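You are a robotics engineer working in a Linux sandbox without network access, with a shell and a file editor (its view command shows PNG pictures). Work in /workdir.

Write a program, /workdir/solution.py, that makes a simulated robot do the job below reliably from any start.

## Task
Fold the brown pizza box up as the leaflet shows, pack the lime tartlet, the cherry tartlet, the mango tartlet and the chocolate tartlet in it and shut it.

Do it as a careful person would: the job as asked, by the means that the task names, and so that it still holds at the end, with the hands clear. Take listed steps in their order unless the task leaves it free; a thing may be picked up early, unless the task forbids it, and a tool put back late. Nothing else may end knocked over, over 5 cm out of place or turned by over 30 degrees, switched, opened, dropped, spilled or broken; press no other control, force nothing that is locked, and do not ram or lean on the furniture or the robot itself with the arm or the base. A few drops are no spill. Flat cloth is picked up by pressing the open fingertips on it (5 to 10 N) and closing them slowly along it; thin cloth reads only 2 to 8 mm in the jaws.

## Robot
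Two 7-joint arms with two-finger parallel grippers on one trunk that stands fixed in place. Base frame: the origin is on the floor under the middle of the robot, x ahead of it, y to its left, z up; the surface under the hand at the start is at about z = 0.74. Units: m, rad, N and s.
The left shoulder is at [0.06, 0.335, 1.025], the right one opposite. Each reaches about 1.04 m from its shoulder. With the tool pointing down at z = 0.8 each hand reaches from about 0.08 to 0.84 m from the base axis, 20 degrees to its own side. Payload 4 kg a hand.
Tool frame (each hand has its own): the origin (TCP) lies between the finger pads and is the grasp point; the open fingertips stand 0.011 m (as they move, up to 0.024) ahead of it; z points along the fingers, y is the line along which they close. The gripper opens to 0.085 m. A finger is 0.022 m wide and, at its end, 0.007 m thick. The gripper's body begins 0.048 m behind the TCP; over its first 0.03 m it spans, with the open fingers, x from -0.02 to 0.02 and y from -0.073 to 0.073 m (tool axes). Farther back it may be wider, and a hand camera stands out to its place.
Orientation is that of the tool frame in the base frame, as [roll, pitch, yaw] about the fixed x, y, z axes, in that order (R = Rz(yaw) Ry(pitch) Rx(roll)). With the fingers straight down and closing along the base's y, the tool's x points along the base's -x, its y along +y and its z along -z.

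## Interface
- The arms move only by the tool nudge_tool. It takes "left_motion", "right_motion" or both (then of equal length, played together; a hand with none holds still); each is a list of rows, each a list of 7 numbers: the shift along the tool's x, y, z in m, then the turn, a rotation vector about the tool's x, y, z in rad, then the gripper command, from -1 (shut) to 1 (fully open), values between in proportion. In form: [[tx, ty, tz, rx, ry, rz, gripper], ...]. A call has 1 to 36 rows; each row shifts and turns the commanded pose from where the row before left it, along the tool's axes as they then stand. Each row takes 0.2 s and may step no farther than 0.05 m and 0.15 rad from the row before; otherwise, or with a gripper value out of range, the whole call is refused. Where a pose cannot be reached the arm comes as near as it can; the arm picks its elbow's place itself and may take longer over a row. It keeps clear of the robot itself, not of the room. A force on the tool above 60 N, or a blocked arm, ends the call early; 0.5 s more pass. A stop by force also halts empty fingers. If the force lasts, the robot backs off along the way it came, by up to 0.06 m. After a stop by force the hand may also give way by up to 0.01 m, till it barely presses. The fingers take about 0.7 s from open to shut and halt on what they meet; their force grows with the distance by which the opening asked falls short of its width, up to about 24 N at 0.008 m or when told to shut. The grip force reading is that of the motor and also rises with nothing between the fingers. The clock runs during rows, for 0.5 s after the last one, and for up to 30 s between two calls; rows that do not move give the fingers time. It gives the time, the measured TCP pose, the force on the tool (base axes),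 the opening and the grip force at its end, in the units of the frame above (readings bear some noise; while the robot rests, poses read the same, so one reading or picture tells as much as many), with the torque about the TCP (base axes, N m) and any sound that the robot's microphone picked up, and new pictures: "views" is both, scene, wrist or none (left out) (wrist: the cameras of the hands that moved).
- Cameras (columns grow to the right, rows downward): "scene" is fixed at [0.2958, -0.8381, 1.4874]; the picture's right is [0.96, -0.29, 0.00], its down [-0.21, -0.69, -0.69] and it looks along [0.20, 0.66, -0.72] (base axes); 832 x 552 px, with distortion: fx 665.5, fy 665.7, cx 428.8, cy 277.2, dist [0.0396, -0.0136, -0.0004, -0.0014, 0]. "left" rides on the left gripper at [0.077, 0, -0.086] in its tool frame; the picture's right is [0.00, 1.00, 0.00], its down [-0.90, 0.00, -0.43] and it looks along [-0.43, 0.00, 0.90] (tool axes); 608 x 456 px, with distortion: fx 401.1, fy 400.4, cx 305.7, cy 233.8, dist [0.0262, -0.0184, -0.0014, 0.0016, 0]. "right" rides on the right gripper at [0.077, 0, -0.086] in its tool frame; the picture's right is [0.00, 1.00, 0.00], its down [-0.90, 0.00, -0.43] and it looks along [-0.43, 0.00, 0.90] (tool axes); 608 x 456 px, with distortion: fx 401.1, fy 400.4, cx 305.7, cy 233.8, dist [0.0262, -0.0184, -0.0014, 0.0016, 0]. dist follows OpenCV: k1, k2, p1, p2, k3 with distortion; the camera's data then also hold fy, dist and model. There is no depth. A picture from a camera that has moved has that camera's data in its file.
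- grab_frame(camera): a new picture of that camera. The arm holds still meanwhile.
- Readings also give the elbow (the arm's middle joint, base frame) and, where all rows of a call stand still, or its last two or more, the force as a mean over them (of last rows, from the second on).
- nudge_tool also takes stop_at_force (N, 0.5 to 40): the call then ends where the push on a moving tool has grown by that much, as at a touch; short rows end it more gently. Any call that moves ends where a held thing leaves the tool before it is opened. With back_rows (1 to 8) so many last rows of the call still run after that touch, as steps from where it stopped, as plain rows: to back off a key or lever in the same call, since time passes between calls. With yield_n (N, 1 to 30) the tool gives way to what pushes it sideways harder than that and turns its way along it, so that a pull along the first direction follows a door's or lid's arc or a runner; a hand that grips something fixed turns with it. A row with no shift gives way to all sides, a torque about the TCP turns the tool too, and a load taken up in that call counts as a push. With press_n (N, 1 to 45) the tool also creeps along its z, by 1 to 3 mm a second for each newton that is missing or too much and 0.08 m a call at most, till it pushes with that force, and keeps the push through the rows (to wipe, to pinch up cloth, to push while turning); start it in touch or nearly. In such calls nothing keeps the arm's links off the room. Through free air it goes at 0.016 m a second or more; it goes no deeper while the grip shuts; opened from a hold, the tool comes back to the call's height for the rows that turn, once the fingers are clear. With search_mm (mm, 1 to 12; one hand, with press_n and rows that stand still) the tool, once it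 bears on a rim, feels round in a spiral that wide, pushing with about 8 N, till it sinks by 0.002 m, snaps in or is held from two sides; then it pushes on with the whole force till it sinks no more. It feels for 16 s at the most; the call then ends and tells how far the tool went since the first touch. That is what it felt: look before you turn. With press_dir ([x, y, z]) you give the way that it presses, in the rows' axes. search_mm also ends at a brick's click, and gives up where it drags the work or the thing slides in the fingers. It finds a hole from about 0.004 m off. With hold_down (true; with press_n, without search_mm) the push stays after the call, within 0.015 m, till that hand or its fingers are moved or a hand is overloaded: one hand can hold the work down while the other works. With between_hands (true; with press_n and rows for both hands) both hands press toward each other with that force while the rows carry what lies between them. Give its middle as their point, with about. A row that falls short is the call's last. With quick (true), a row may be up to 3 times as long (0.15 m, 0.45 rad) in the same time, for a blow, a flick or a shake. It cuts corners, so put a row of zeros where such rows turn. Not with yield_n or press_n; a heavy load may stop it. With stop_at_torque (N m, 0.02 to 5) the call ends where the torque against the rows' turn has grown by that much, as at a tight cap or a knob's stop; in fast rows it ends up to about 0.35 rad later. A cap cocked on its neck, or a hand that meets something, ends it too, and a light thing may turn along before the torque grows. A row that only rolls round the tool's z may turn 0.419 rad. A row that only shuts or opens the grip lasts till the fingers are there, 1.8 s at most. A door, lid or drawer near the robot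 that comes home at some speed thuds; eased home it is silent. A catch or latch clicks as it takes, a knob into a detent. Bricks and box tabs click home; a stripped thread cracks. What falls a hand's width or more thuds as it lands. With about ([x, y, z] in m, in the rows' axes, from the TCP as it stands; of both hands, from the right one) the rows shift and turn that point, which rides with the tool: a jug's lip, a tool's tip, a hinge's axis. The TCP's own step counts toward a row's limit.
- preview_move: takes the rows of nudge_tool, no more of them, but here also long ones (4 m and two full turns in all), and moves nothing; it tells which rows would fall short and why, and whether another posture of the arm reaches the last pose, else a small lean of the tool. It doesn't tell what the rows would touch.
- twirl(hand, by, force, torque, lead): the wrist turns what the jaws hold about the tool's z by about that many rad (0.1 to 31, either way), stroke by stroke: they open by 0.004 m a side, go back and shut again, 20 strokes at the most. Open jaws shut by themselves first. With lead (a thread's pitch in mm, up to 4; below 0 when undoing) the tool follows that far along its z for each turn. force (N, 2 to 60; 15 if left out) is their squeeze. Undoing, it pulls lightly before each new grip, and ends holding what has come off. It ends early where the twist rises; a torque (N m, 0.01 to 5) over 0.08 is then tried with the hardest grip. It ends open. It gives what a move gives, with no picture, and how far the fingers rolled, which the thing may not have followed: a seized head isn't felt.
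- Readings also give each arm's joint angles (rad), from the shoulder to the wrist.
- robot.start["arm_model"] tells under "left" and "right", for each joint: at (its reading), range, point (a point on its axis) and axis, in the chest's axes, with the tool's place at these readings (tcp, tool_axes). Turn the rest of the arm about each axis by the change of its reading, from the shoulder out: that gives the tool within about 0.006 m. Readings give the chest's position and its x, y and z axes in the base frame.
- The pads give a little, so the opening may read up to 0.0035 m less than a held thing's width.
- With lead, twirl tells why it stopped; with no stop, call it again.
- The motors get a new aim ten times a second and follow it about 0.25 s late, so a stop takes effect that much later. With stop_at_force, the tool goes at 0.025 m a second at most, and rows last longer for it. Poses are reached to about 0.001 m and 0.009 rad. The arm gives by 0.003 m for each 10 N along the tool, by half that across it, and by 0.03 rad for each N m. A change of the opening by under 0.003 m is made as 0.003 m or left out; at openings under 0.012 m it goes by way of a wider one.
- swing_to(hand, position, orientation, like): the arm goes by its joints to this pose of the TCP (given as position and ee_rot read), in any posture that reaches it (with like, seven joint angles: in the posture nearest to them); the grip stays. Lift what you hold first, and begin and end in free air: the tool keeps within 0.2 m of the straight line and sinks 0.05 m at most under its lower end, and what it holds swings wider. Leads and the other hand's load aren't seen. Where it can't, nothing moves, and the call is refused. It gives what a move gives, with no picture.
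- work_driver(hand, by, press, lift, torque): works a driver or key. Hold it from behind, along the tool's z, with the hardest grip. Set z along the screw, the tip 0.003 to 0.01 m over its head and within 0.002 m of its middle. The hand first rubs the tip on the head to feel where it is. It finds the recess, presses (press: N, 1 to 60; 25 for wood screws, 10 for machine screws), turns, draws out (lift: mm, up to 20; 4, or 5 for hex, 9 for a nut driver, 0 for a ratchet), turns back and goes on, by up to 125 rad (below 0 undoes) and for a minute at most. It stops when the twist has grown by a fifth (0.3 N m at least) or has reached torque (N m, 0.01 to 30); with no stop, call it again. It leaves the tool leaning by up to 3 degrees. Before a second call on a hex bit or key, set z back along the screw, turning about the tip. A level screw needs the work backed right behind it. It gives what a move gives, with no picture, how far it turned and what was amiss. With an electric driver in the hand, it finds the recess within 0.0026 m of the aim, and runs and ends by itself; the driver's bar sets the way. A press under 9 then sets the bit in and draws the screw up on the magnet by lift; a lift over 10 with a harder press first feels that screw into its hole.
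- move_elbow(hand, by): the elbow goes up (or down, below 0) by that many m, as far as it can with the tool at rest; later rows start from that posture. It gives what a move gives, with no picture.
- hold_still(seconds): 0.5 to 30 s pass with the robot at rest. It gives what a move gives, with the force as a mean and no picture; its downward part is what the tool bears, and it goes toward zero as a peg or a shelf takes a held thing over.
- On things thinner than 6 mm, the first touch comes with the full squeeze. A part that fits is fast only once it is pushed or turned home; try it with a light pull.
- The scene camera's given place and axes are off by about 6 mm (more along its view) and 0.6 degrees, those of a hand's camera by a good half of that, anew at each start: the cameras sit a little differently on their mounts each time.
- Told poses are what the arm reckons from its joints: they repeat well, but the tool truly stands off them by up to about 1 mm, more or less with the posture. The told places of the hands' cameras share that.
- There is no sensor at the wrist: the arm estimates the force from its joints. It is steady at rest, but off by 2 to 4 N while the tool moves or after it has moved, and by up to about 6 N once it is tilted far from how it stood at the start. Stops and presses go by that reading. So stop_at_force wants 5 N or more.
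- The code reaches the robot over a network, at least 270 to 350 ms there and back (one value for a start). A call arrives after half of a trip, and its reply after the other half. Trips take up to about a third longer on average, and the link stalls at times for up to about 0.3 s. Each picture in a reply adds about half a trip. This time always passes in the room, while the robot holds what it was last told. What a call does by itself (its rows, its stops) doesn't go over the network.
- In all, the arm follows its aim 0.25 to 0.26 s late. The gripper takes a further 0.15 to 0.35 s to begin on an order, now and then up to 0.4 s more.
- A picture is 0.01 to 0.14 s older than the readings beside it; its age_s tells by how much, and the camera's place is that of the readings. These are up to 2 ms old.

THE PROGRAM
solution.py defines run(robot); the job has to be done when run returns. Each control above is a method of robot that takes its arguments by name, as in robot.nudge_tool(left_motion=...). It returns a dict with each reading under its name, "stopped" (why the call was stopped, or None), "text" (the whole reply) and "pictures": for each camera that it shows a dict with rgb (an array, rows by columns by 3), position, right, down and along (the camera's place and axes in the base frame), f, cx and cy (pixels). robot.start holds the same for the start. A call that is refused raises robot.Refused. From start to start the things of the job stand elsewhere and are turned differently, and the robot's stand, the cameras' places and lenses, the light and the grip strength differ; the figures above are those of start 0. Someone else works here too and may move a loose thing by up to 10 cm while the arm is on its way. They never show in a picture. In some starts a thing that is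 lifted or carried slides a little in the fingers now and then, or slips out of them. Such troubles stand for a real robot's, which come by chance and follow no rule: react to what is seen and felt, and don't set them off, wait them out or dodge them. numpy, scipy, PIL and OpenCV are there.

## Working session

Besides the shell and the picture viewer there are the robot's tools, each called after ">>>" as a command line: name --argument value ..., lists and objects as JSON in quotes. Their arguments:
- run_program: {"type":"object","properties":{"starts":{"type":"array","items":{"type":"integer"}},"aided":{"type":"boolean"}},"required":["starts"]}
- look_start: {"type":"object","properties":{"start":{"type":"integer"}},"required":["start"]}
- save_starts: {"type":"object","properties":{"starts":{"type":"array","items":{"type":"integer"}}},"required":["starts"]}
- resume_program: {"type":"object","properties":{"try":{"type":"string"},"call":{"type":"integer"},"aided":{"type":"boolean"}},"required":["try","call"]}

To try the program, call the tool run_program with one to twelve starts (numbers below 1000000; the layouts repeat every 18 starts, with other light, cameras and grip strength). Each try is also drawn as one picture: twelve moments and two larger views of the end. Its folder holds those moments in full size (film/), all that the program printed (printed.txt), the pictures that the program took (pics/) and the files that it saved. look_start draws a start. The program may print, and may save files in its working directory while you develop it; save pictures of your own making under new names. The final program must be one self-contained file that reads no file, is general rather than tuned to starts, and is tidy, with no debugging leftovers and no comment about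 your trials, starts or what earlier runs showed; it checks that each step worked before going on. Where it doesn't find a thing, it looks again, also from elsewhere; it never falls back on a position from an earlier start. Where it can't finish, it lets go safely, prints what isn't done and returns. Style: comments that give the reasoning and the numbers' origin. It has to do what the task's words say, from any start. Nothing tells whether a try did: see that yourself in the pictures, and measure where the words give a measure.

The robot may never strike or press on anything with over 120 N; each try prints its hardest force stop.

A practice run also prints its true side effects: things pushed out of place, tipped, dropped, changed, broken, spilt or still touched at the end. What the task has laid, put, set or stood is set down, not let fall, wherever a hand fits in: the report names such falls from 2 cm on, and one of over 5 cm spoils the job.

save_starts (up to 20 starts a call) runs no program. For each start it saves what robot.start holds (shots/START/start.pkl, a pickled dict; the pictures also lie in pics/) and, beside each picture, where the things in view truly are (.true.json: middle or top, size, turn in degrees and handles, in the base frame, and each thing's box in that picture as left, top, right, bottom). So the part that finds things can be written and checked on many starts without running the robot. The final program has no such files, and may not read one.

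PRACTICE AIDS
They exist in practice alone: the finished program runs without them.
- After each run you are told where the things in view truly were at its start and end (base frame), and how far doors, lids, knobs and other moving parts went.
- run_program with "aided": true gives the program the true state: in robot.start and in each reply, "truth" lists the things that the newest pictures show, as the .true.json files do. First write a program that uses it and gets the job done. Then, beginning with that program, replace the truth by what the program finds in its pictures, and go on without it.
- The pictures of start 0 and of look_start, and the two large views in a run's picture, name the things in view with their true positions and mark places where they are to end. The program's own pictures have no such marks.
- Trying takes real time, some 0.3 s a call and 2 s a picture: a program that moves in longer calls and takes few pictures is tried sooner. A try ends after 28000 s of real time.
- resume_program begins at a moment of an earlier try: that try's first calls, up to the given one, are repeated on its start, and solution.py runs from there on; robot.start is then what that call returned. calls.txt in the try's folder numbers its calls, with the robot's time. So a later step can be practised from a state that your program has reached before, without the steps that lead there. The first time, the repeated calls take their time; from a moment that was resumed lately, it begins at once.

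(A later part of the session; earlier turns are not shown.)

```bash
cd /workdir; sed -n 330,767p src/p6.py; cat src/tail.py
```

```text
            lag = np.clip(self.box.frame.pose - frames[-1].pose, -vec(7, 0, 3), vec(7, 0, 3))
        raise Trouble('the blank does not slide into place')

    def place_blank(self):
        """Both arms must reach all edges, and a finger needs 30 mm between the far edge and the leaflet."""
        leaflet, edge = self.table.leaflet, self.table.edge
        beside = np.abs(leaflet[:, 1] * self.box.frame.hand - 10) < 260
        highest = min(562, leaflet[beside, 0].min(initial=1000) - 182)
        lowest = max(edge + 150, min(490, highest - 20))
        if lowest > highest - 10:
            # The table's edge must not lie where a finger feels for the card: let the near edges overhang instead.
            lowest, highest = edge + 101, edge + 113
        self.slide_blank(lowest, highest)
        self.make_room([self.box.frame], 4)

    # ------------------------------------------------------------------ folding

    def approach(self, paths):
        """Brings both hands in above the box, each from its own end, so that they don't meet on the way."""
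        apart = max(0, 230 - (paths[self.rear][0].tip[1] - paths[self.front][0].tip[1])) / 2
        first = {}
        for hand, end in ((self.front, -1), (self.rear, 1)):
            way = paths[hand][0]
            tip = way.tip + vec(0, end * apart, max(20, self.headroom() - way.tip[2]))
            first[hand] = [Way(self.arms.nearest(hand, tip, way.along), way.along, way.camera, way.gap)]
        self.arms.travel(first)
        self.arms.move(paths)

    def leave(self):
        """Lifts both hands off the box and draws them apart."""
        tips = {hand: self.arms.tip(hand) for hand in HANDS}
        apart = max(0, 230 - (tips[self.rear][1] - tips[self.front][1])) / 2
        paths = {}
        for hand, end in ((self.front, -1), (self.rear, 1)):
            above = self.rise(hand)
            paths[hand] = [Way(tips[hand] + 3 * Z, rows=2), above, Way(above.tip + end * apart * Y)]
        self.arms.move(paths)

    def bite(self, hand, fold, squeeze, rises):
        """Lifts a panel that lies flat on the table, where no finger gets under it.

        The peg presses against the card's edge and takes it up by friction, first a little and then far
        enough for the crease to keep 12 degrees. Each touch also measures where the edge is.
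        """
        arms, out = self.arms, fold.out

        def lifting(angle):
            return (-squeeze * np.interp(angle, [15, 35], [1, 0.8]) * fold.radial(angle)
                    + fold.lift * min(1, 0.13 + 0.095 * angle) * fold.normal(angle))

        for rise in rises:
            # A light push on the table keeps the tip as low as it can be.
            arms.move({hand: [fold.way(0, -4 * Z, 2, off=3), Way(rows=2), fold.way(0, -4 * Z),
                              Way(push=-squeeze * out - 3 * Z, rows=3), Way(rows=2)]})
            miss = (arms.tip(hand) - fold.way(0).tip) @ out
            if abs(miss) > 6 or arms.force(hand) @ out > -0.35 * squeeze:
                raise Trouble('the edge is not where it was seen')
            arms.frame = arms.frame.shifted(miss * out)
            angles = fold.angle_at(np.r_[0, 0, np.arange(1, min(rise, 6)), np.arange(6, rise, 2), rise])
            arms.move({hand: [fold.way(0, -squeeze * out - 3 * Z, 2)] + [fold.way(a, lifting(a)) for a in angles]})
            if arms.force(hand) @ out > -0.3 * squeeze:
                raise Trouble('the finger slipped off the edge')
            # Card that snaps back loses its set, so it is eased down.
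            back = np.linspace(1, 0.35, 5)[1:] * angles[-1]
            arms.move({hand: [fold.way(a, -0.7 * squeeze * fold.radial(a)) for a in back]
                       + [fold.way(back[-1], rows=3, off=4)]})

    def push_up(self, hand, fold, start, top, lean, ears=0.0):
        """Folds a panel that stands `start` degrees off the table on to `top`; returns the force's course."""
        # The tip starts on the table, in case the panel has sprung back farther than expected.
        depth = min(fold.length * sind(start), 12)

        def push(angle):
            lift = fold.lift * min(1, 0.2 + (angle - start) / 25)
            if angle < 40:      # the edge is still carried by friction
                inward = min(2 + 1.85 * fold.lift, 1.1 * fold.lift / sind(angle))
                return -inward * fold.out + Z * (lift - inward * sind(angle)) / cosd(angle)
            if angle < 90:
                return -fold.out * lift / sind(angle)
            return (lift + ears * max(0, angle - 131)) * fold.normal(angle)

        angles = [*np.arange(start, 45, 3), *np.arange(max(start, 48), top, 6), top, top, top]
        self.arms.move({hand: [fold.way(start, -3 * Z, 2, depth, off=4), Way(rows=2),
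                               fold.way(start, push(start) - 3 * Z, 3, depth)]
                        + [fold.way(a, push(a), depth=np.interp(a, [12, 50, 70], [depth, 12, 9]),
                                    lean=np.interp(a, [50, top], [0, lean])) for a in angles]})
        return push

    def start_fold(self, fold, start, pusher, holder, hold, squeeze, rise):
        """Holds the box and gets the peg under the edge of a panel; returns the angle from which to push on."""
        arms = self.arms
        self.make_room([self.box.frame], 0)
        outside = fold.way(0, off=7) if start < 11 else fold.way(start, off=10)
        self.approach({holder: hold[0],
                       pusher: [Way(vec(*outside.tip[:2], 100), -Z, fold.camera, 0), Way(outside.tip + 8 * Z)]})
        if start >= 11:
            arms.move({holder: hold[1]})
            return start
        arms.move({holder: hold[1], pusher: [fold.way(0, -4 * Z, 3, off=5)]})
        self.bite(pusher, fold, squeeze, (3, rise))
        return 12 if fold.length < 50 else 5

    def crease(self, name, fold, pusher, holder, hold, top, least, ears=0.0):
        """Folds a panel past its place, to `top`, so that it springs back to at least `least`."""
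        if self.box.folds[name] >= least:
            return
        arms, lean, top = self.arms, 12, min(top + self.extra[name], 165)
        start = self.start_fold(fold, self.box.folds[name], pusher, holder, hold, 21, 25 if fold.length > 40 else 20)
        aim = top - 3
        push = self.push_up(pusher, fold, start, aim, lean, ears)
        for _ in range(3):
            short = top - fold.angle_under(arms.tip(pusher), lean)
            if short < 1:
                break
            aim += short
            arms.move({pusher: [fold.way(aim, push(top), 2, 9, lean), Way(rows=2)]})
        arms.wait(8)
        arms.move({pusher: [fold.way(a, fold.lift * fold.normal(a) * max(0, (a / top - KEPT) / (1 - KEPT)), 1, 9,
                                     np.interp(a, [50, top], [0, lean])) for a in np.arange(top, KEPT * top - 15, -8)]})
        self.leave()
        # A tray that stands up sinks a little as time goes by, so it is measured too.
        self.look([name, 'floor'] if self.box.folds['floor'] > 10 else [name], [{name: KEPT * top}])
        if self.box.folds[name] < least:
            if self.box.folds[name] > least - 20:
                self.extra[name] += (least + 3 - self.box.folds[name]) / KEPT
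            raise Trouble('the %s stands at %.0f degrees' % (name, self.box.folds[name]))

    def crease_across(self, name, across, y, half_width, length, **angles):
        """A side or a wing. The arm on that end of the box reaches farther, so it takes the far place of the two.

        The other hand holds the card down in line with the push and leans out of the pusher's way.
        """
        own, other = (self.rear, self.front) if y > 100 else (self.front, self.rear)
        pusher, holder = (own, other) if across > 0 else (other, own)
        hold = holding((-40 * across, y), (-0.42 if across > 0 else 0.15) * X, vec(8 * across, 0, -36))
        self.crease(name, Fold((across * half_width, y), across * X, length, -X, 6), pusher, holder, hold, **angles)

    def fold_side(self, across):
        # Sides that lean out leave the front wall without a stop; past 92 degrees their ears catch on the floor.
        self.crease_across(SIDES[across] + ' side', across, 0, 91.4, 43.3, top=145, least=82, ears=0.6)

    def fold_ears(self, end):
        arms, top = self.arms, 149
        pusher, holder = (self.front, self.rear) if end < 0 else (self.rear, self.front)
        names = {across: '%s %s ear' % (word, 'front' if end < 0 else 'back') for across, word in SIDES.items()}
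        hold = holding((0, -125 * end), -0.3 * end * Y, -15 * Z)
        self.approach({holder: hold[0] + hold[1], pusher: [Way(vec(0, 130 * end, 100), -Z, -X, 0)]})
        for across in [across for across, name in names.items() if self.box.folds[name] < 68]:
            start = around_ear(across, end, -42)
            arms.move({pusher: [Way(start.tip + 70 * Z), start]
                       + [around_ear(across, end, a) for a in [*range(-30, top, 10), top]]})
            arms.wait(4)
            # On the way back the peg must not slide outward along the ear: that would drag the side open.
            back = [around_ear(across, end, a) for a in range(top - 10, 104, -10)]
            clear = back[-1].tip + 27 * end * Y
            arms.move({pusher: back + [Way(clear, rows=4), Way(clear + 70 * Z)]})
        self.leave()
        self.look([*names.values(), 'near side', 'far side'], [dict.fromkeys(names.values(), 83)])
        if min(self.box.folds[name] for name in names.values()) < 68:
            raise Trouble('an ear still stands out')

    def roll(self, holder_push, *ways):
        """Moves the front hand while the rear one goes over to a new force (y, z) that answers its push."""
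        rows = sum(way.rows for way in ways)
        self.arms.move({self.front: list(ways), self.rear: [Way(push=vec(0, *holder_push), rows=rows)]})

    def raise_front(self):
        """Raises the front wall and bends its inner wall over until that is level, with the peg on top."""
        # A wall that has sprung back from an earlier try is curled, so it is pushed along the arc of its chord.
        top, curl = np.minimum(np.cumsum([self.box.folds['top'], self.box.folds['inner']]), [42, 102])
        chord = vec(42.9, 6.9, 41.6) @ np.exp(1j * np.radians([0, top, curl]))
        fold, lead = Fold((0, -96.6), -Y, abs(chord), Y, 275 / abs(chord)), np.angle(chord, deg=True)
        hold = holding((0, 80), 0.6 * Y, vec(0, -4, -36))
        start = self.start_fold(fold, min(self.box.folds['front'] + lead, 12), self.front, self.rear, hold, 13, 44)
        self.push_up(self.front, fold, start, 97 + 0.8 * lead, 0)
        # Pushed against its stop, the front wall levers the ears inward, where the inner wall would land on them.
        # So the fingertip slides onto the free edge, draws the wall back by 6 degrees, and presses straight down.
        first = np.clip(curl + 15, 48, 98)
        self.roll((-3, -38), *[over_front(angle, 36, -11) for angle in (25, 35) if angle > curl + 10],
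                  over_front(first - 2, 41, -11, 92), over_front(first, 41.6, 3, 92, (2, -3), 5))
        self.roll((0, -38), over_front(first, 41.6, 3, 86, (-1, -6), 4),
                  *[over_front(angle, 41.6, 3, 86, (-1, -6)) for angle in np.arange(first, 92, 10)])

    def fold_front(self):
        """Rolls the front wall over the ears, without letting go, until its two tabs click into the floor."""
        arms, hand, roll = self.arms, self.front, self.roll
        if arms.clicks >= 2 and self.box.folds['front'] > 80:
            self.box.folds.update(LOCKED)
            return
        self.raise_front()
        roll((0, -38), over_front(100, 33, wall=88), over_front(110, 33), over_front(120, 34), over_front(130, 35))
        # The holder bears down harder as the tabs scrape over the floor, which takes up to 27 N.
        roll((5, -46), over_front(140, 36), over_front(148, 37), over_front(155, 38))
        roll((12, -50), over_front(160, 38, push=(-14, -1)), over_front(165, 38, push=(-22, 0), rows=3))
        roll((18, -50), over_front(170, 38, push=(-27, 1), rows=3), over_front(175, 38, push=(-30, 2), rows=3),
             over_front(180, 38, push=(-30, 0), rows=4))
        # Now the inner wall lies against the ears, which tells where the box is more exactly than the cameras.
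        wall = arms.tip(hand)[1] - 11
        if wall < -100 or arms.force(hand)[1] > -12:
            raise Trouble('the front wall has slipped from under the finger')
        felt = arms.frame.to_room((0, wall + 89.8, 0))
        # Turned to a flat side, the fingers widen above the wall and press its top, which drives the tabs home.
        roll((7, -40), at_foot(wall, 0, 12, (-14, 2), 4),
             *[at_foot(wall, turn, 12, (-14, 0)) for turn in range(15, 91, 15)])
        roll((6, -36), at_foot(wall, 90, 6, (-13, -12), 4), at_foot(wall, 90, 5, (-13, -36), 8), Way(rows=2))
        roll((0, -30), at_foot(wall + 1, 90, 8, rows=5), at_foot(wall + 15, 90, 12), at_foot(wall + 25, 90, 70))
        self.leave()
        if arms.clicks < 2:
            raise Trouble("the front wall's tabs did not click home")
        self.box.folds.update(LOCKED)
        self.look((), FRONT_STATES)
        if self.box.folds['front'] < 80:
            raise Trouble('the front wall has sprung open again')
        self.bias = np.clip(self.box.frame.from_room(felt)[1], -4, 4) * Y
        arms.frame = self.box.frame.shifted(self.bias)

    def fold_back(self):
        """Folds the back wall's crease by swinging the tray up, which leaves the lid flat on the table.

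        The tray springs back to 37 degrees, and the box stays lying on its lid. Should it come near to rocking
        back before the lid's edges are folded, this is done again.
        """
        arms, start, rest = self.arms, self.box.folds['floor'] + self.box.folds['back'], 38
        if self.box.folds['floor'] >= TIPPED:
            return
        self.make_room([self.box.frame], 0)
        hold, outside = holding((0, 120), 0.6 * Y, -30 * Z), on_tray(start, off=25)
        self.approach({self.rear: hold[0] + hold[1], self.front: [Way(outside.tip + 70 * Z, outside.along, -X, 0)]})
        arms.move({self.front: [outside, on_tray(start, off=4), on_tray(start, 9, rows=4)]
                   + [on_tray(angle, 9) for angle in np.linspace(start, 90, 28)]})
        arms.wait(15)       # the walls stop this crease at square, so it gets all the set that time can give
        arms.move({self.front: [on_tray(angle, np.interp(angle, [rest, 70], [3, 9])) for angle in range(88, rest, -2)]
                   + [on_tray(rest, off=5, rows=3), on_tray(rest, off=40)]})
        self.box.folds.update(floor=rest, back=0)
        self.leave()
        self.look(['floor'], ROCKED_STATES)
        if self.box.folds['floor'] < TIPPED:
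            raise Trouble('the back wall is not folded')

    # ------------------------------------------------------------------ the lid

    def fold_wing(self, across):
        self.fold_back()
        # Wings that lean in a little find their own way inside the walls as the lid comes down.
< truncated lines 245-283 >
...    """Starts the lid's crease while the floor is free to be held, so that the lid stays at about 60 degrees.

        From there a finger can shut it without lifting the box.
        """
        arms, hand, holder, back = self.arms, self.rear, self.front, self.box.folds['back']

        def course(lid, force):
            """The back wall's crease is soft by now, so the lid's only folds once that wall has come to its stop."""
            return [on_lid(min(slope - lid, 90), max(slope - 90, lid), 160, np.interp(slope, [40, 125], [60, 20]),
                           force) for slope in np.linspace(back + lid, 125, 22)]

        # The holder stands well inside, or the tray would tip over its front edge, and leans away from the lid.
        hold, start = holding((0, -35), -0.58 * Y, -25 * Z, Y), on_lid(back - 8, 0, 160, 60, 0)
        self.approach({holder: hold[0] + hold[1], hand: [Way(start.tip + vec(0, 90, 90), start.along, -X, 0)]})
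        arms.move({hand: [Way(start.tip + 70 * Y), start] + course(0, None)}, step=20)
        arms.wait(6)
        arms.move({hand: course(12, 0)[::-1] + [Way(start.tip + vec(0, 70, 30)), Way(start.tip + vec(0, 100, 140))]},
                  step=20)
        arms.move({holder: [Way(arms.tip(holder) + 3 * Z, rows=2), Way(arms.tip(holder) + 100 * Z)]})
        self.look(['back', 'lid'], RAISED_STATES)
        if self.box.slope() < 50:
            raise Trouble('the lid is not up')

    def shut(self):
        """One hand brings the lid over; the other backs the box, and is then a shoehorn for the flap."""
        arms, hand, other = self.arms, self.rear, self.front
        if self.box.slope() >= SHUT:
            return
        start = on_lid(44, 16, 45, 57, 0)
        # The tartlets fill the floor, so the box isn't held down but backed by its front wall.
        self.approach({other: [at_front(-112, 90, 45), at_front(-112, 36, 45), at_front(-97.9, 36, 45, Y, 4)],
                       hand: [Way(vec(0, 360, 260), -Z - 0.5 * Y, -X, 0),
                              Way(start.tip + vec(0, 170, 90), start.along)]})
        arms.move({hand: [Way(start.tip + vec(0, 100, 40)), start]
                   + [on_lid(back, np.interp(back, [50, 90], [19, 30]), 45, np.interp(back, [50, 90], [57, 20]))
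                      for back in range(50, 91, 5)]}, step=20)
        # Sliding forward on the lid keeps the back wall upright and gains the leverage for the flap.
        arms.move({hand: [on_lid(90, lid, np.interp(lid, [39, 69], [45, 80]), np.interp(lid, [39, 69], [20, 40]),
                                 drag=0.3) for lid in (*range(33, 70, 3), 71)]})
        # The flap's edge now hangs 25 mm above the wall and 12 mm outside it. The peg folds it in and stands on the
        # wall with its side 4 mm inside, so that the edge can only slide down into the box.
        arms.move({other: [at_front(-104, 38, 45, rows=2), at_front(-114, 56, 8), at_front(-85, 48, 8, 4 * Y, 10),
                           at_front(-85, 46, 8, vec(0, 4, -8), 4)]})
        down = [on_lid(90, lid, 80, 40, force, 0.2, 2) for lid, force in zip(range(73, 86, 3), (6, 9, 10, 10, 8))]
        arms.move({hand: down + [Way(rows=2)]})
        if arms.tip(hand)[2] > down[-1].tip[2] + 5:
            raise Trouble('the flap does not go in')
        # The shoehorn draws out, and presses the lid home near its front edge.
        arms.move({other: [at_front(-88, 50, 8, rows=3), at_front(-96, 62, 15), at_front(-90, 90, 25),
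                           at_front(-55, 90, 25), at_front(-55, 72, 25), at_front(-55, 54, 25, -2 * Z, 8),
                           Way(rows=2)]})
        arms.move({hand: [Way(arms.tip(hand) + vec(0, 20, 30), rows=4), Way(vec(0, 180, 130))]})
        arms.wait(4)        # for the creases to set
        arms.move({other: [at_front(-55, 62, 25, rows=5), at_front(-70, 130, 25)]})
        arms.wait(3)        # for a lid that doesn't hold to show it
        self.look(['lid'], SHUT_STATES)
        if self.box.slope() < SHUT:
            raise Trouble('the lid does not stay shut')

    # ------------------------------------------------------------------ packing

    def packed(self, name):
        """Whether a tartlet has been set on the box's floor, clear of the wings and the flap."""
        return name not in self.fallen and np.abs(self.box.frame.from_room(self.tartlets[name]) - 2 * Y)[:2].max() < 49

    def pack_one(self, name):
        """Takes a tartlet to a free slot: low beside the box, and then just high enough over a wall."""
        behind = self.box.frame.from_room(self.tartlets[name])[1] > 100
        hand = self.rear if behind else self.front
        # Beside the lid the hand has to lean by 15 degrees to keep its body clear of it.
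        grasp = along, camera = self.pick(name, hand, 15 if behind else 0)
        beside = -Z * cosd(15) - camera * sind(15) if behind else along
        self.fallen.discard(name)
        frame = self.box.frame
        x, y, _ = start = frame.from_room(self.tartlets[name])
        others = [frame.from_room(place) for other, place in self.tartlets.items() if other != name]
        inside = max(abs(x), abs(y)) < 90

        def merit(slot):
            """Room comes first. Then the slot on the tartlet's own side, so that it passes over no other."""
            room = min(66, *(np.linalg.norm(slot - place) for place in others))
            return room - (np.linalg.norm(slot - start) / 50 if inside else (slot[1] > 0) != behind)

        slot = max(SLOTS, key=merit)
        # From behind the lid the way leads round its near side, from elsewhere over the front wall.
        if inside:
            route = [start]
        elif behind:
            route = [vec(x, max(y, 300), 0), vec(-128, 300, 0)] if x > -112 else [start]
            route.append(vec(-128, slot[1], 0))
        else:
            route = [vec(x, min(y, -143), 0), vec(slot[0], -143, 0)]
        route, slot = [frame.to_room(place) for place in route], frame.to_room(slot)
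        low = self.carry_height(name, [self.tartlets[name]] + route) * Z
        high = (SAG + (36 if inside else 50)) * Z       # the tartlets are 30 mm high and the walls 45
        self.carry(name, hand, grasp, [(route[0] + low, along), *[(place + low, beside) for place in route[1:]],
                                       *[(route[-1] + high, beside)] * 2,
                                       (slot * vec(1, 1, 0) + high, along), (slot, along)])

    def pack(self):
        for name in FILLINGS:
            if not self.packed(name):
                self.pack_one(name)
                self.sighted.clear()
                self.look(['back', 'lid'])      # the open lid sinks a little as time goes by
        if len(self.sighted) < len(FILLINGS):
            self.look_out(set(FILLINGS) - self.sighted)
        if not all(map(self.packed, FILLINGS)):
            raise Trouble('a tartlet is not in the box')

    # ------------------------------------------------------------------ the whole

    def steps(self):
        """Each step's name, its work, and what to measure after a failed try (as `look` takes it)."""
        return [('find the things', self.survey, ()),
                ('slide the blank into reach', self.place_blank, ()),
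                ('fold the near side', lambda: self.fold_side(-1), (['near side'],)),
                ('fold the far side', lambda: self.fold_side(1), (['far side'],)),
                ('fold the front ears', lambda: self.fold_ears(-1), (['near front ear', 'far front ear'],)),
                ('fold the back ears', lambda: self.fold_ears(1), (['near back ear', 'far back ear'],)),
                ('lock the front wall', self.fold_front, (['front'], FRONT_STATES)),
                ('fold the back wall', self.fold_back, (['floor', 'back'], ROCKED_STATES)),
                ('fold the near wing', lambda: self.fold_wing(-1), (['floor', 'near wing'], ROCKED_STATES)),
                ('fold the far wing', lambda: self.fold_wing(1), (['floor', 'far wing'], ROCKED_STATES)),
                ('fold the flap', self.fold_flap, (['floor', 'flap'], ROCKED_STATES)),
                ('set the box on its floor', self.set_upright, (['floor', 'back'], ROCKED_STATES)),
                ('raise the lid', self.raise_lid, (['back', 'lid'], RAISED_STATES)),
                ('pack the tartlets', self.pack, (['back', 'lid'],)),
                ('shut the lid', self.shut, (['lid'], SHUT_STATES))]

    def attempt(self, work, review, tries):
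        """Does a step; after a failure the hands draw back, the box is looked at, and the step begins again."""
        for count in range(tries):
            try:
                if count:
                    self.arms.withdraw(130)
                    if self.table:
                        self.look(*review)
                work()
                return True
            except Trouble as trouble:
                print('  trouble:', trouble)
        return False


def run(robot):
    job = Job(robot)
    steps = job.steps()
    for index, (_, work, review) in enumerate(steps):
        # Any of the four tartlets may be moved or slip, so packing gets more tries.
        if not job.attempt(work, review, 8 if work == job.pack else 4):
            with suppress(Trouble):
                job.arms.withdraw(150)
            print('Not done: ' + '; '.join(step[0] for step in steps[index:]) + '.')
            return
    print('Done: the box is folded, packed and shut.')

# ======== DEV TAIL ========
import pickle,base64,builtins,sys
np.set_printoptions(precision=1,suppress=True,linewidth=200)
RESUME=None; STOP=None
LOG=open('log.txt','w'); CALLS=[0]; TR={}
def log(*a):
    builtins.print(f'[{CALLS[0]}]',*a,file=LOG,flush=True)
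def print(*a): log(*a); builtins.print(f'[{CALLS[0]}]',*a)
def truth(res):
    t=res.get('truth') or []
    if isinstance(t,dict): t=t.get('things',t)
    return {x['name'].replace('brown pizza box','').strip() or 'box':x for x in t}
class Spy:
    def __init__(s,r): s.r=r; s.start=r.start; s.Refused=r.Refused; s.job=None
    def __getattr__(s,n):
        def call(**k):
            CALLS[0]+=1; res=getattr(s.r,n)(**k)
            if res.get('pictures') and res.get('truth'): TR.clear(); TR.update(truth(res))
            if n=='grab_frame': return res
            a=s.job.arms; old=a.reply; a.reply=res; f=sys._getframe(3); f=f.f_back if f.f_code.co_name=="move" else f; f=f.f_back if f.f_code.co_name in("travel","roll") else f; nm=f.f_code.co_name+'<'+f.f_back.f_code.co_name
            o=' '.join(f"{h[0]}{a.tip(h)} F{a.force(h)}"+(f" g{a.opening(h):.1f}/{res[h+'_grip_force']}" if a.opening(h)>1 else '') for h in HANDS); a.reply=old
            x=[l[:260] for l in res['text'].splitlines() if any(w in l for w in('out of reach','heard','itself','stopped'))]
            log(f"{res['time_s']:.0f}s {nm}:{f.f_lineno}",o,*x)
            return res
        return call
def tname(n,hand):
    n={'front':'front wall','top':'wall top','inner':'inner wall','back':'back wall','flap':'lid flap'}.get(n,n).replace(' wing',' lid wing')
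    return n.replace('near','left' if hand>0 else 'right').replace('far','right' if hand>0 else 'left')
def report(job,names):
    b=job.box; o=f'box{b.frame.pose}'
    if 'box' in TR: o+=f" err{b.frame.pose[:2]-in_mm(TR['box']['centre'])[:2]} yaw{(TR['box']['yaw']+90)%180-90}"
    for n in names: o+=f" {n}={b.folds[n]:.1f}/{TR.get(tname(n,b.frame.hand),{}).get('now')}"
    return o
_refine=refine
def refine(p,b,names=(),calibrate=False):
    r=_refine(p,b,names,calibrate); log(f'  refine {r[1]:.2f}',r[0].frame.pose,{n:round(r[0].folds[n],1) for n in names}); return r
_look=Job.look
def look(self,creases=(),*g):
    try: _look(self,creases,*g)
    finally: log('  LOOK',report(self,creases),f'bias{self.bias[1]:.1f} |',' '.join(f"{''.join(w[0] for w in n.split())}={v['now']}" for n,v in sorted(TR.items()) if abs(v.get('now',0))>2))
Job.look=look
def peek(job,tag,cam='scene'):
    res=job.arms.robot.grab_frame(camera=cam) if cam else None
    log('  PEEK',tag,' '.join(f"{''.join(w[0] for w in n.split())}={v['now']}" for n,v in sorted(TR.items()) if abs(v.get('now',0))>2), in_mm(TR['box']['centre'])[:2]-job.box.frame.pose[:2] if 'box' in TR else '')
EXP=None
def run(robot):
    spy=Spy(robot)
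    if RESUME:
        first,CALLS[0],d,ad=pickle.loads(base64.b64decode(RESUME[min(RESUME,key=lambda t:abs(t-robot.start['time_s']))])); spy.start=dict(robot.start,arm_model=ad['model'])
        job=Job(spy); job.arms.__dict__.update(ad); d=dict(d); box=d.pop('box'); tab=d.pop('table'); job.__dict__.update(d)
        job.box=Box(Frame(*box[0],box[1]),box[2]); job.arms.frame=job.box.frame; job.table=Table.__new__(Table); job.table.edge,job.table.leaflet=tab[0],tab[1].astype(float); job.table.top=np.unpackbits(tab[2])[:GRID[...,0].size].reshape(GRID.shape[:2])>0
    else: job=Job(spy); first=0
    spy.job=job; steps=job.steps()
    if EXP and not EXP(job,first): return
    for i,(name,work,creases) in list(enumerate(steps))[first:STOP]:
        if job.table:
            d={k:v for k,v in job.__dict__.items() if k!='arms'}; d['box']=(job.box.frame.pose,job.box.frame.hand,job.box.folds); d['table']=(job.table.edge,job.table.leaflet[::7].astype(np.int16),np.packbits(job.table.top))
            pickle.dump((i,CALLS[0],d,{k:v for k,v in job.arms.__dict__.items() if k not in('robot','reply','frame')}),open(f'state{i}.pkl','wb'))
        log('STEP',i,name)
        ok=job.attempt(work,creases,TRIES if work!=job.pack else 2*TRIES)
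        if job.box: log('END',i,f"{job.arms.reply['time_s']:.0f}s",report(job,creases[0] if creases else []))
        if work==job.pack and ok: print('packed',*[f'{n}{job.box.frame.from_room(p)[:2]}' for n,p in job.tartlets.items()])
        if i==0 and ok: log('TABLE',job.table.edge,job.tartlets,job.mounts)
        if not ok: print('FAILED',i,name); break
    else: print('finished')
TRIES=4
def trace(*fns):
    _move=Arms.move
    def move(self,paths,step=30,**o):
        f=sys._getframe(1); n=max(map(len,paths.values()))
        if f.f_code.co_name not in fns or o: return _move(self,paths,step,**o)
        if len(paths)>1: _move(self,paths,step); peek(self.robot.job,f'L{f.f_lineno}'); return
        (h,w),=paths.items(); k=2 if n<14 else 3
        if n>16: k=9
        for i in range(0,n,k): _move(self,{h:w[i:i+k]},step); peek(self.robot.job,f'L{f.f_lineno}.{i}')
    Arms.move=move
def fine(*fns):
    "one waypoint of the first hand at a time, with a peek after each"
    _move=Arms.move
    def move(self,paths,step=30,**o):
        f=sys._getframe(1)
        if f.f_code.co_name not in fns or o: return _move(self,paths,step,**o)
        h=list(paths)[0]; w=paths[h]; k=1 if len(w)<8 else 3 if len(w)<10 else 8
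        for i in range(0,len(w),k): _move(self,{**({g:p for g,p in paths.items()} if i==0 else {}),h:w[i:i+k]},step); peek(self.robot.job,f'L{f.f_back.f_lineno}.{i}','scene')
    Arms.move=move
```

```bash
cd /workdir; ls runs/090_start210/pics | head -80 | tr '\n' ' '; echo; cat dev/mont.py; python3 dev/mont.py /tmp/m.png 3 1 runs/103_start255/pics/246_left.png runs/103_start255/pics/249_left.png runs/103_start255/pics/251_left.png runs/104_start23/pics/110_left.png runs/104_start42/pics/050_left.png runs/090_start210/pics/031_left.png
```

```text
000_left.json 000_left.png 000_right.json 000_right.png 000_scene.json 000_scene.png 001_left.json 001_left.png 001_right.json 001_right.png 002_left.json 002_left.png 002_right.json 002_right.png 004_left.json 004_left.png 004_right.json 004_right.png 008_left.json 008_left.png 021_left.json 021_left.png 021_right.json 021_right.png 028_left.json 028_left.png 028_right.json 028_right.png 031_left.json 031_left.png 034_left.json 034_left.png 034_right.json 034_right.png 035_left.json 035_left.png 035_right.json 035_right.png 038_left.json 038_left.png 038_right.json 038_right.png 041_left.json 041_left.png 044_left.json 044_left.png 044_right.json 044_right.png 045_left.json 045_left.png 045_right.json 045_right.png 048_left.json 048_left.png 048_right.json 048_right.png 051_left.json 051_left.png 053_left.json 053_left.png 053_right.json 053_right.png 055_left.json 055_left.png 055_right.json 055_right.png 
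import sys,glob
from PIL import Image, ImageDraw
# usage: mont.py out cols scale files...
out,cols,sc=sys.argv[1],int(sys.argv[2]),float(sys.argv[3]); fs=sys.argv[4:]
ims=[Image.open(f).convert('RGB') for f in fs]
W=int(max(i.width for i in ims)*sc);H=int(max(i.height for i in ims)*sc)
im=Image.new('RGB',(W*cols,H*((len(fs)+cols-1)//cols)))
for i,(f,a) in enumerate(zip(fs,ims)):
    a=a.resize((int(a.width*sc),int(a.height*sc)),Image.LANCZOS); ImageDraw.Draw(a).text((3,3),f.split('/')[-1],fill=(255,255,0))
    im.paste(a,((i%cols)*W,(i//cols)*H))
im.save(out)
```

View /tmp/m.png

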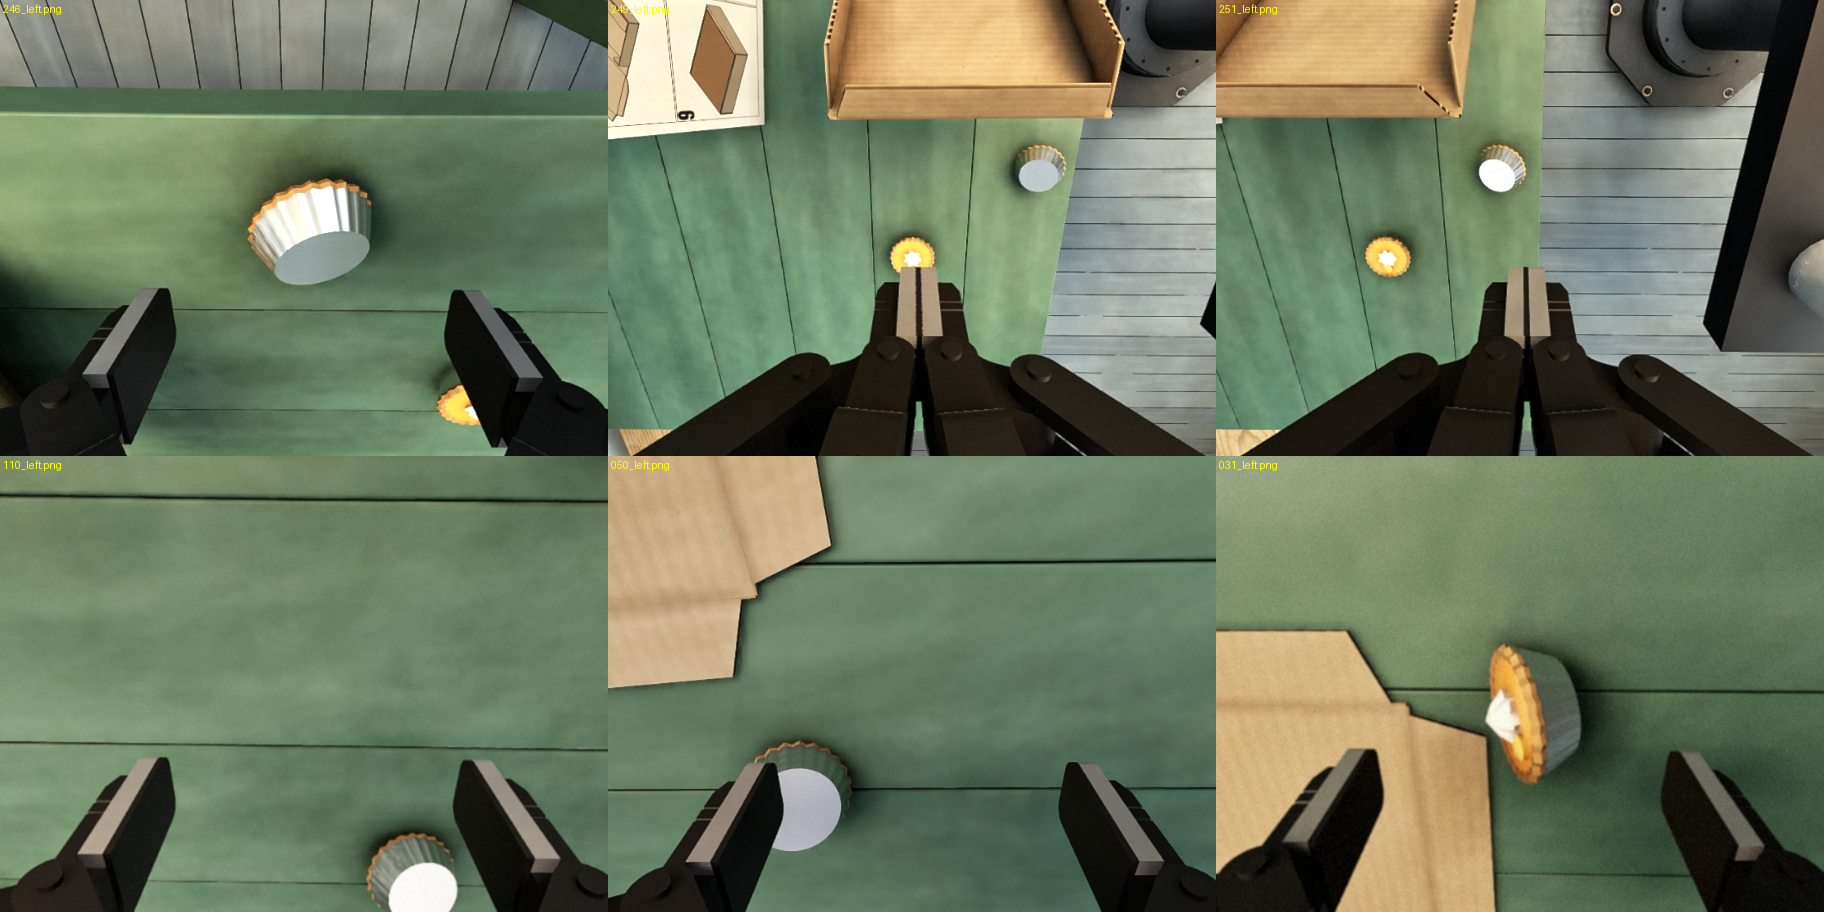

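```bash
cd /workdir; cat dev/g6.py; ls runs | grep -E '^(09[2-9]|10[0-2])' | tr '\n' ' '; echo; head -30 runs/100_*/printed.txt | head -60
```

```text
def tally(strats,n):
    "strats: name -> {key: strategy}; a soft tartlet's series ends at its first chatter"
    def fn(job,h,name,t):
        if name not in strats: return ''
        a=job.arms; w,t=measure(job,h,name,t); side=a.measured(h)[1][:,1]; res={k:[] for k in strats[name]}; end=False
        for _ in range(n[name]):
            order=list(res); random.shuffle(order)
            for key in order:
                o=strats[name][key](job,h,t+side*random.uniform(-1.2,1.2),0); g,F=a.opening(h),a.reply[h+'_grip_force']
                a.wait(0.5); g2,F2=a.opening(h),a.reply[h+'_grip_force']
                bad=bool(o) or abs(g-g2)>.8 or abs(F-F2)>2 or g2>53.5
                res[key].append('X' if bad else '%.0f'%F2)
                if bad and name in('cherry','mango'): end=f' {key}:{o}{g:.1f}/{F}>{g2:.1f}/{F2}'; break
            if end: break
        w2,t=measure(job,h,name,t)
        return w+w2+(end or '')+''.join(f"\n   k{k} {v.count('X')}/{len(v)} "+' '.join(v) for k,v in res.items())
    return fn
092_start199 092_start201 092_start202 092_start205 093_start198 093_start202 093_start205 093_start210 094_start203 094_start216 094_start221 094_start223 094_start226 094_start228 094_start231 094_start233 095_start240 095_start241 095_start242 095_start243 095_start244 095_start245 095_start246 095_start247 095_start248 095_start249 095_start250 095_start251 096_start240 096_start241 096_start247 096_start250 097_start240 097_start241 097_start247 097_start250 098_start241 098_start247 098_start250 099_start216 099_start241 099_start247 099_start250 100_start240 100_start241 100_start247 100_start250 101_start240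 101_start241 101_start247 101_start250 102_start205 102_start241 102_start247 102_start250 
==> runs/100_start240/printed.txt <==

==> runs/100_start241/printed.txt <==

==> runs/100_start247/printed.txt <==

==> runs/100_start250/printed.txt <==
```

```bash
cd /workdir; cat dev/s1.py; for t in 094 095 103; do grep -h "carry<" runs/${t}_*/log.txt 2>/dev/null | head -8; done; grep -h -B3 -A3 "left the" runs/104_*/log.txt | cut -c1-260 | head -60
```

```text
def EXP(job,first):
    job.survey(); a=job.arms; gone=set()
    for rnd in range(2):
      for name in FILLINGS:
        if name in gone: continue
        h='left' if job.tartlets[name][1]>0 else 'right'
        try: grasp=job.pick(name,h)
        except Trouble as t: log('RES pick',name,t); continue
        p=job.tartlets[name]; al=grasp[0]; d=-unit(p*vec(1,0,0))*45
        try: job.carry(name,h,grasp,[(p+65*Z,al)]+[(p+65*Z+d,al),(p+65*Z,al)]*5+[(p,al)])
        except Trouble as t:
            q=job.tartlets[name]; seen=find_tartlets(job.shoot({h:[Way(q+job.grip_offset(al)+70*Z,gap=85)]})[0]).get(name)
            builtins.print('SLIP',name,str(t)[20:42],'NOT SEEN' if seen is None else (seen-q)[:2]); 
            if seen is None: gone.add(name)
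    job.shoot({h:[job.rise(h),Way(vec(330,(1 if h=='left' else -1)*500,300),-Z,-X,0)] for h in HANDS})
    return False
[11] 40s carry<make_room:918 l[430.2 430.5 261.1] F[ 0.3 -0.1  0.1] r[ 709.6 -229.1   22.1] F[-0.4  0.8 -0.2] g52.5/6.9
[12] 42s carry<make_room:925 l[430.2 430.5 261. ] F[ 0.4 -0.1  0.1] r[ 710.2 -228.6    4.9] F[-0.3  1.9  0. ] g52.5/6.4
[163] 630s carry<pack_one:918 l[540.7 -32.6  71.4] F[ 1.8 -0.7  2. ] g51.3/5.8 r[ 430.4 -429.8  261.6] F[ 0.1  1.5 -1.1]
[164] 632s carry<pack_one:918 l[610.6 -32.7  71. ] F[ 1.3 -2.   1.3] g51.3/5.9 r[ 430.3 -429.8  261.6] F[ 0.   1.7 -0.7]
[165] 635s carry<pack_one:925 l[610.9 -33.    9.3] F[ 1.2 -1.2  0.1] g51.3/5.8 r[ 430.4 -429.8  261.6] F[ 0.1  1.6 -0.7]
[175] 667s carry<pack_one:918 l[429.1 429.5 260.1] F[0.4 0.  1. ] r[ 608.1 -107.8   67.4] F[0.7 2.2 0.1] g50.4/5.1
[176] 670s carry<pack_one:925 l[429.1 429.5 260. ] F[ 0.4 -0.1  1. ] r[ 607.7 -107.4    5.5] F[-0.3  1.5  1. ] g50.4/5.9
[186] 706s carry<pack_one:918 l[493.8 -32.8  71.5] F[ 1.1 -1.2  0.5] g50.4/6.0 r[ 430.5 -430.1  261.4] F[ 1.4  0.5 -0.4]
[11] 54s carry<make_room:928 l[566.5 323.7  22.3] F[ 0.4  1.  -0.2] g50.8/6.4 r[ 430.4 -430.2  260.5] F[-0.3  0.8  1.4]
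[12] 56s carry<make_room:935 l[565.9 323.7   5.4] F[-1.2 -0.8 -1.8] g50.8/7.4 r[ 430.4 -430.2  260.5] F[-0.3  1.   1.5]
[174] 682s carry<pack_one:928 l[538.  106.5  68.5] F[-0.1 -1.2  1.2] g50.8/7.2 r[ 429.  -430.1  260.9] F[ 0.8  0.7 -1.5]
[175] 686s carry<pack_one:935 l[537.7 107.7   8.3] F[ 0.  -2.  -1.8] g50.8/6.8 r[ 429.  -430.   260.8] F[ 0.8  0.6 -1.9] stopped in row 4 (left hand): the force on the tool changed by as much as was asked; the commanded pose now lies on the row's line, as far along as the tool got
[186] 722s carry<pack_one:928 l[431.  429.7 260.8] F[-0.7 -0.6 -0.5] r[472.7  32.1  70.3] F[0.7 0.5 0.8] g49.3/8.7
[187] 724s carry<pack_one:928 l[431.  429.6 260.8] F[-0.7 -0.5 -0.5] r[542.8  32.4  71.2] F[0.9 0.5 1.3] g49.3/8.6
[188] 728s carry<pack_one:935 l[430.9 429.6 260.8] F[-0.7 -0.5 -0.6] r[542.   31.9  11. ] F[ 1.7  0.9 -4.5] g49.3/9.4
[199] 762s carry<pack_one:928 l[467.  106.5  70.3] F[ 0.1 -1.4 -0.2] g49.7/8.3 r[ 430.3 -430.2  259.3] F[ 0.7  1.5 -1. ]
[75] 226s pick<EXP:902 l[763.1 412.4  10.9] F[ 0.5 -3.1 -0.6] g70.6/0.0 r[ 430.1 -429.5  260. ] F[ 1.7 -0.1  0.4] g63.4/0.1
[76] 228s pick<EXP:904 l[763.5 412.6   7.4] F[ 0.5 -3.5 -2.6] g49.7/9.7 r[ 430.1 -429.5  260. ] F[ 1.8 -0.1  0.3] g63.4/0.1
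[77] 229s jaws<pick:234 l[763.5 412.6   7.4] F[ 0.2 -3.6 -2.9] g49.7/10.1 r[ 430.1 -429.5  260. ] F[1.7 0.  0.4] g63.4/0.1
[78] 234s carry<EXP:928 l[723.7 412.7  71.1] F[ 1.6 -2.5  0.1] g45.7/0.0 r[ 430.  -429.7  259.9] F[ 1.3 -0.5  1.4] g63.4/0.1 stopped in row 23 (left hand): the held thing left the tool; the commanded pose is now the measured one
[79] 237s let_go<carry:957 l[723.3 412.5  74.6] F[ 1.2 -2.7  0.6] g63.4/0.1 r[ 430.  -429.8  259.9] F[ 1.4 -0.4  1.4] g63.4/0.0
[80] 238s jaws<let_go:234 l[723.3 412.6  74.7] F[ 1.1 -2.7  0.6] g63.4/0.0 r[ 430.  -429.8  259.9] F[ 1.3 -0.4  1.4] g63.4/0.1
[81] 240s let_go<carry:958 l[722.8 412.2 139.7] F[ 0.3 -2.2  1.6] g63.4/0.0 r[ 430.1 -429.7  259.9] F[ 1.4 -0.3  1.4] g63.4/0.0
--
[29] 88s pick<EXP:902 l[707.5 264.2   9.7] F[-2.  -0.3 -0.6] g70.3/0.1 r[ 429.8 -430.2  260.2] F[-1.3 -0.9 -0.6] g63.1/0.1
[30] 90s pick<EXP:904 l[707.6 264.1   5.9] F[-1.6  0.  -2.9] g49.8/12.1 r[ 429.7 -430.2  260.2] F[-1.3 -0.8 -0.6] g63.1/0.0
[31] 92s jaws<pick:234 l[707.6 264.1   5.9] F[-1.8  0.1 -3.1] g49.8/12.4 r[ 429.7 -430.2  260.2] F[-1.4 -0.8 -0.7] g63.1/0.1
[32] 98s carry<EXP:928 l[707.8 264.2  69.1] F[-1.2  0.8  0.6] g44.5/0.1 r[ 429.8 -430.2  260.2] F[ 0.5 -0.7 -0.7] g63.1/0.1 stopped in row 25 (left hand): the held thing left the tool; the commanded pose is now the measured one
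[33] 100s let_go<carry:957 l[707.8 264.3  72.8] F[-1.2  0.8  0.4] g62.7/0.1 r[ 429.8 -430.2  260.2] F[ 0.5 -0.5 -0.8] g63.1/0.1
[34] 101s jaws<let_go:234 l[707.8 264.3  72.8] F[-1.2  0.9  0.5] g62.7/0.1 r[ 429.8 -430.2  260.2] F[ 0.6 -0.6 -0.8] g63.1/0.0
[35] 103s let_go<carry:958 l[707.3 264.4 138.1] F[-1.1  0.1  1.2] g62.7/0.1 r[ 429.9 -430.1  260.1] F[ 0.4 -0.5 -0.7] g63.1/0.1
```

```bash
cd /workdir; for t in 092 093 100 101; do echo == $t; cat runs/${t}_*/log.txt | grep -A7 -E "RES" | grep -vE "^\[[0-9]+\] [0-9]+s " | cut -c1-170 | head -44; done
```

```text
== 092
== 093
== 100
[186] RES lime l lean0 [54.8x55.7][54.8x55.8]
   k55 2/14 4 3 4 5 X 3 4 3 4 4 X 6 5 3
   k62 0/14 4 3 4 4 3 4 4 4 4 4 4 4 3 4
   k72 0/14 3 5 3 3 4 5 5 5 5 3 5 3 4 3
   k85 1/14 4 4 4 4 5 4 X 4 4 4 4 5 4 5
--
[283] RES cher r lean0 [54.5x55.4][54.6x55.5]
   k55 0/7 10 9 9 8 9 10 10
   k62 0/7 10 10 10 10 10 10 10
   k72 0/7 10 9 9 9 9 9 9
   k85 0/7 9 10 10 9 9 9 9
--
[380] RES mang l lean0 [55.0x56.0][54.9x56.0]
   k55 0/7 10 9 9 10 11 9 10
   k62 0/7 10 9 10 10 10 10 9
   k72 0/7 9 10 10 9 10 9 9
   k85 0/7 10 10 10 10 10 10 10
--
[385] RES choc r lean0 
[2]   refine 0.66 [611.6 -92.  -17.8] {}
[2]   refine 0.99 [610.1 -91.4 -18.1] {}
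--
[186] RES lime l lean0 [54.8x55.9][54.8x55.9]
   k55 0/14 6 4 4 6 5 4 4 5 5 4 4 5 4 5
   k62 2/14 6 6 5 4 X 5 6 4 6 4 5 5 5 X
   k72 2/14 5 4 6 3 5 5 X 4 4 6 X 4 4 5
   k85 0/14 4 5 4 4 4 5 4 4 5 4 5 4 4 4
--
[283] RES cher r lean0 [54.0x55.2][53.4x55.2]
   k55 0/7 9 8 8 8 8 9 9
   k62 0/7 11 9 9 9 9 8 8
   k72 0/7 9 11 9 9 9 8 9
   k85 0/7 10 9 9 9 8 10 8
--
[311] RES mang l lean10 [54.5x56.3][48.0x56.1] 62:!46.4/0.2>46.4/0.1
   k55 0/1 8
   k62 1/2 5 X
   k72 0/1 9
   k85 0/1 8
--
[315] RES chocolate a move ended early (out of reach)
[2]   refine 0.47 [591.   38.7  21.4] {}
[2]   refine 1.00 [593.7  37.8  21.1] {}
--
== 101
[462] RES lime l lean0 [55.0x55.8]
   k62_0 21/32 XX4433XX3X333X3X33XXXXXXXXXXXXXX
   k66_4 20/32 XX4333XX3X3333X352XXXXXXXXXXXXXX
   k72_8 17/32 433342434X3X4432X3XXXXXXXXXXXXXX
   k78_0 18/32 333X343343XXX34333XXXXXXXXXXXXXX
   k82_0 16/32 43X334333333X33232XXXXXXXXXXXXXX
   k85_0 26/32 XX33XX4XX3XXXXX3X3XXXXXXXXXXXXXX
   k85_6 21/32 556X3XX24XX343XX33XXXXXXXXXXXXXX
--
[467] RES cher r lean0 
[472] RES mang l lean0 
[477] RES choc r lean0 
[2]   refine 0.67 [611.6 -92.  -17.8] {}
[2]   refine 0.99 [610.2 -91.3 -18.1] {}
--
[462] RES lime l lean0 [54.8x55.9]
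   k62_0 22/32 445555345X5XXXXXXXXXXXXXXXXXXXXX
   k66_4 21/32 35365564X45X5XXXXXXXXXXXXXXXXXXX
   k72_8 23/32 456X466XX45X6XXXXXXXXXXXXXXXXXXX
   k78_0 23/32 5XXX45X434552XXXXXXXXXXXXXXXXXXX
   k82_0 21/32 5665X554645XX2XXXXXXXXXXXXXXXXXX
   k85_0 24/32 55X55XX65X56XXXXXXXXXXXXXXXXXXXX
   k85_6 26/32 X5X4X5XXXX555XXXXXXXXXXXXXXXXXXX
--
[467] RES cher r lean0 
[472] RES mang l lean10 
[477] RES choc r lean5 
[2]   refine 0.48 [591.1  38.8  21.5] {}
[2]   refine 1.00 [593.8  37.7  21.1] {}
--
[462] RES lime l lean0 [54.5x55.4]
   k62_0 8/32 545XX45543X5X355545X5455X4X5X555
   k66_4 10/32 5545X5X4XX255554445X35X4554XX4XX
   k72_8 10/32 6545444535X4X555X54XXX4XX545X5X4
   k78_0 10/32 X354X34434X5X554XXX55X5X55453X45
   k82_0 6/32 546444X554XX5564545X5X55455534X4
   k85_0 8/32 5556555564X5X55X4454554X556XX5XX
   k85_6 8/32 5X55555555X4X55564555X455X55XXX6
--
[467] RES cher r lean0 
[472] RES mang l lean5 
[479] RES choc r lean0 
[2]   refine 0.62 [545.5 -35.7 -15.7] {}
[2]   refine 0.99 [544.  -36.6 -15.9] {}
```

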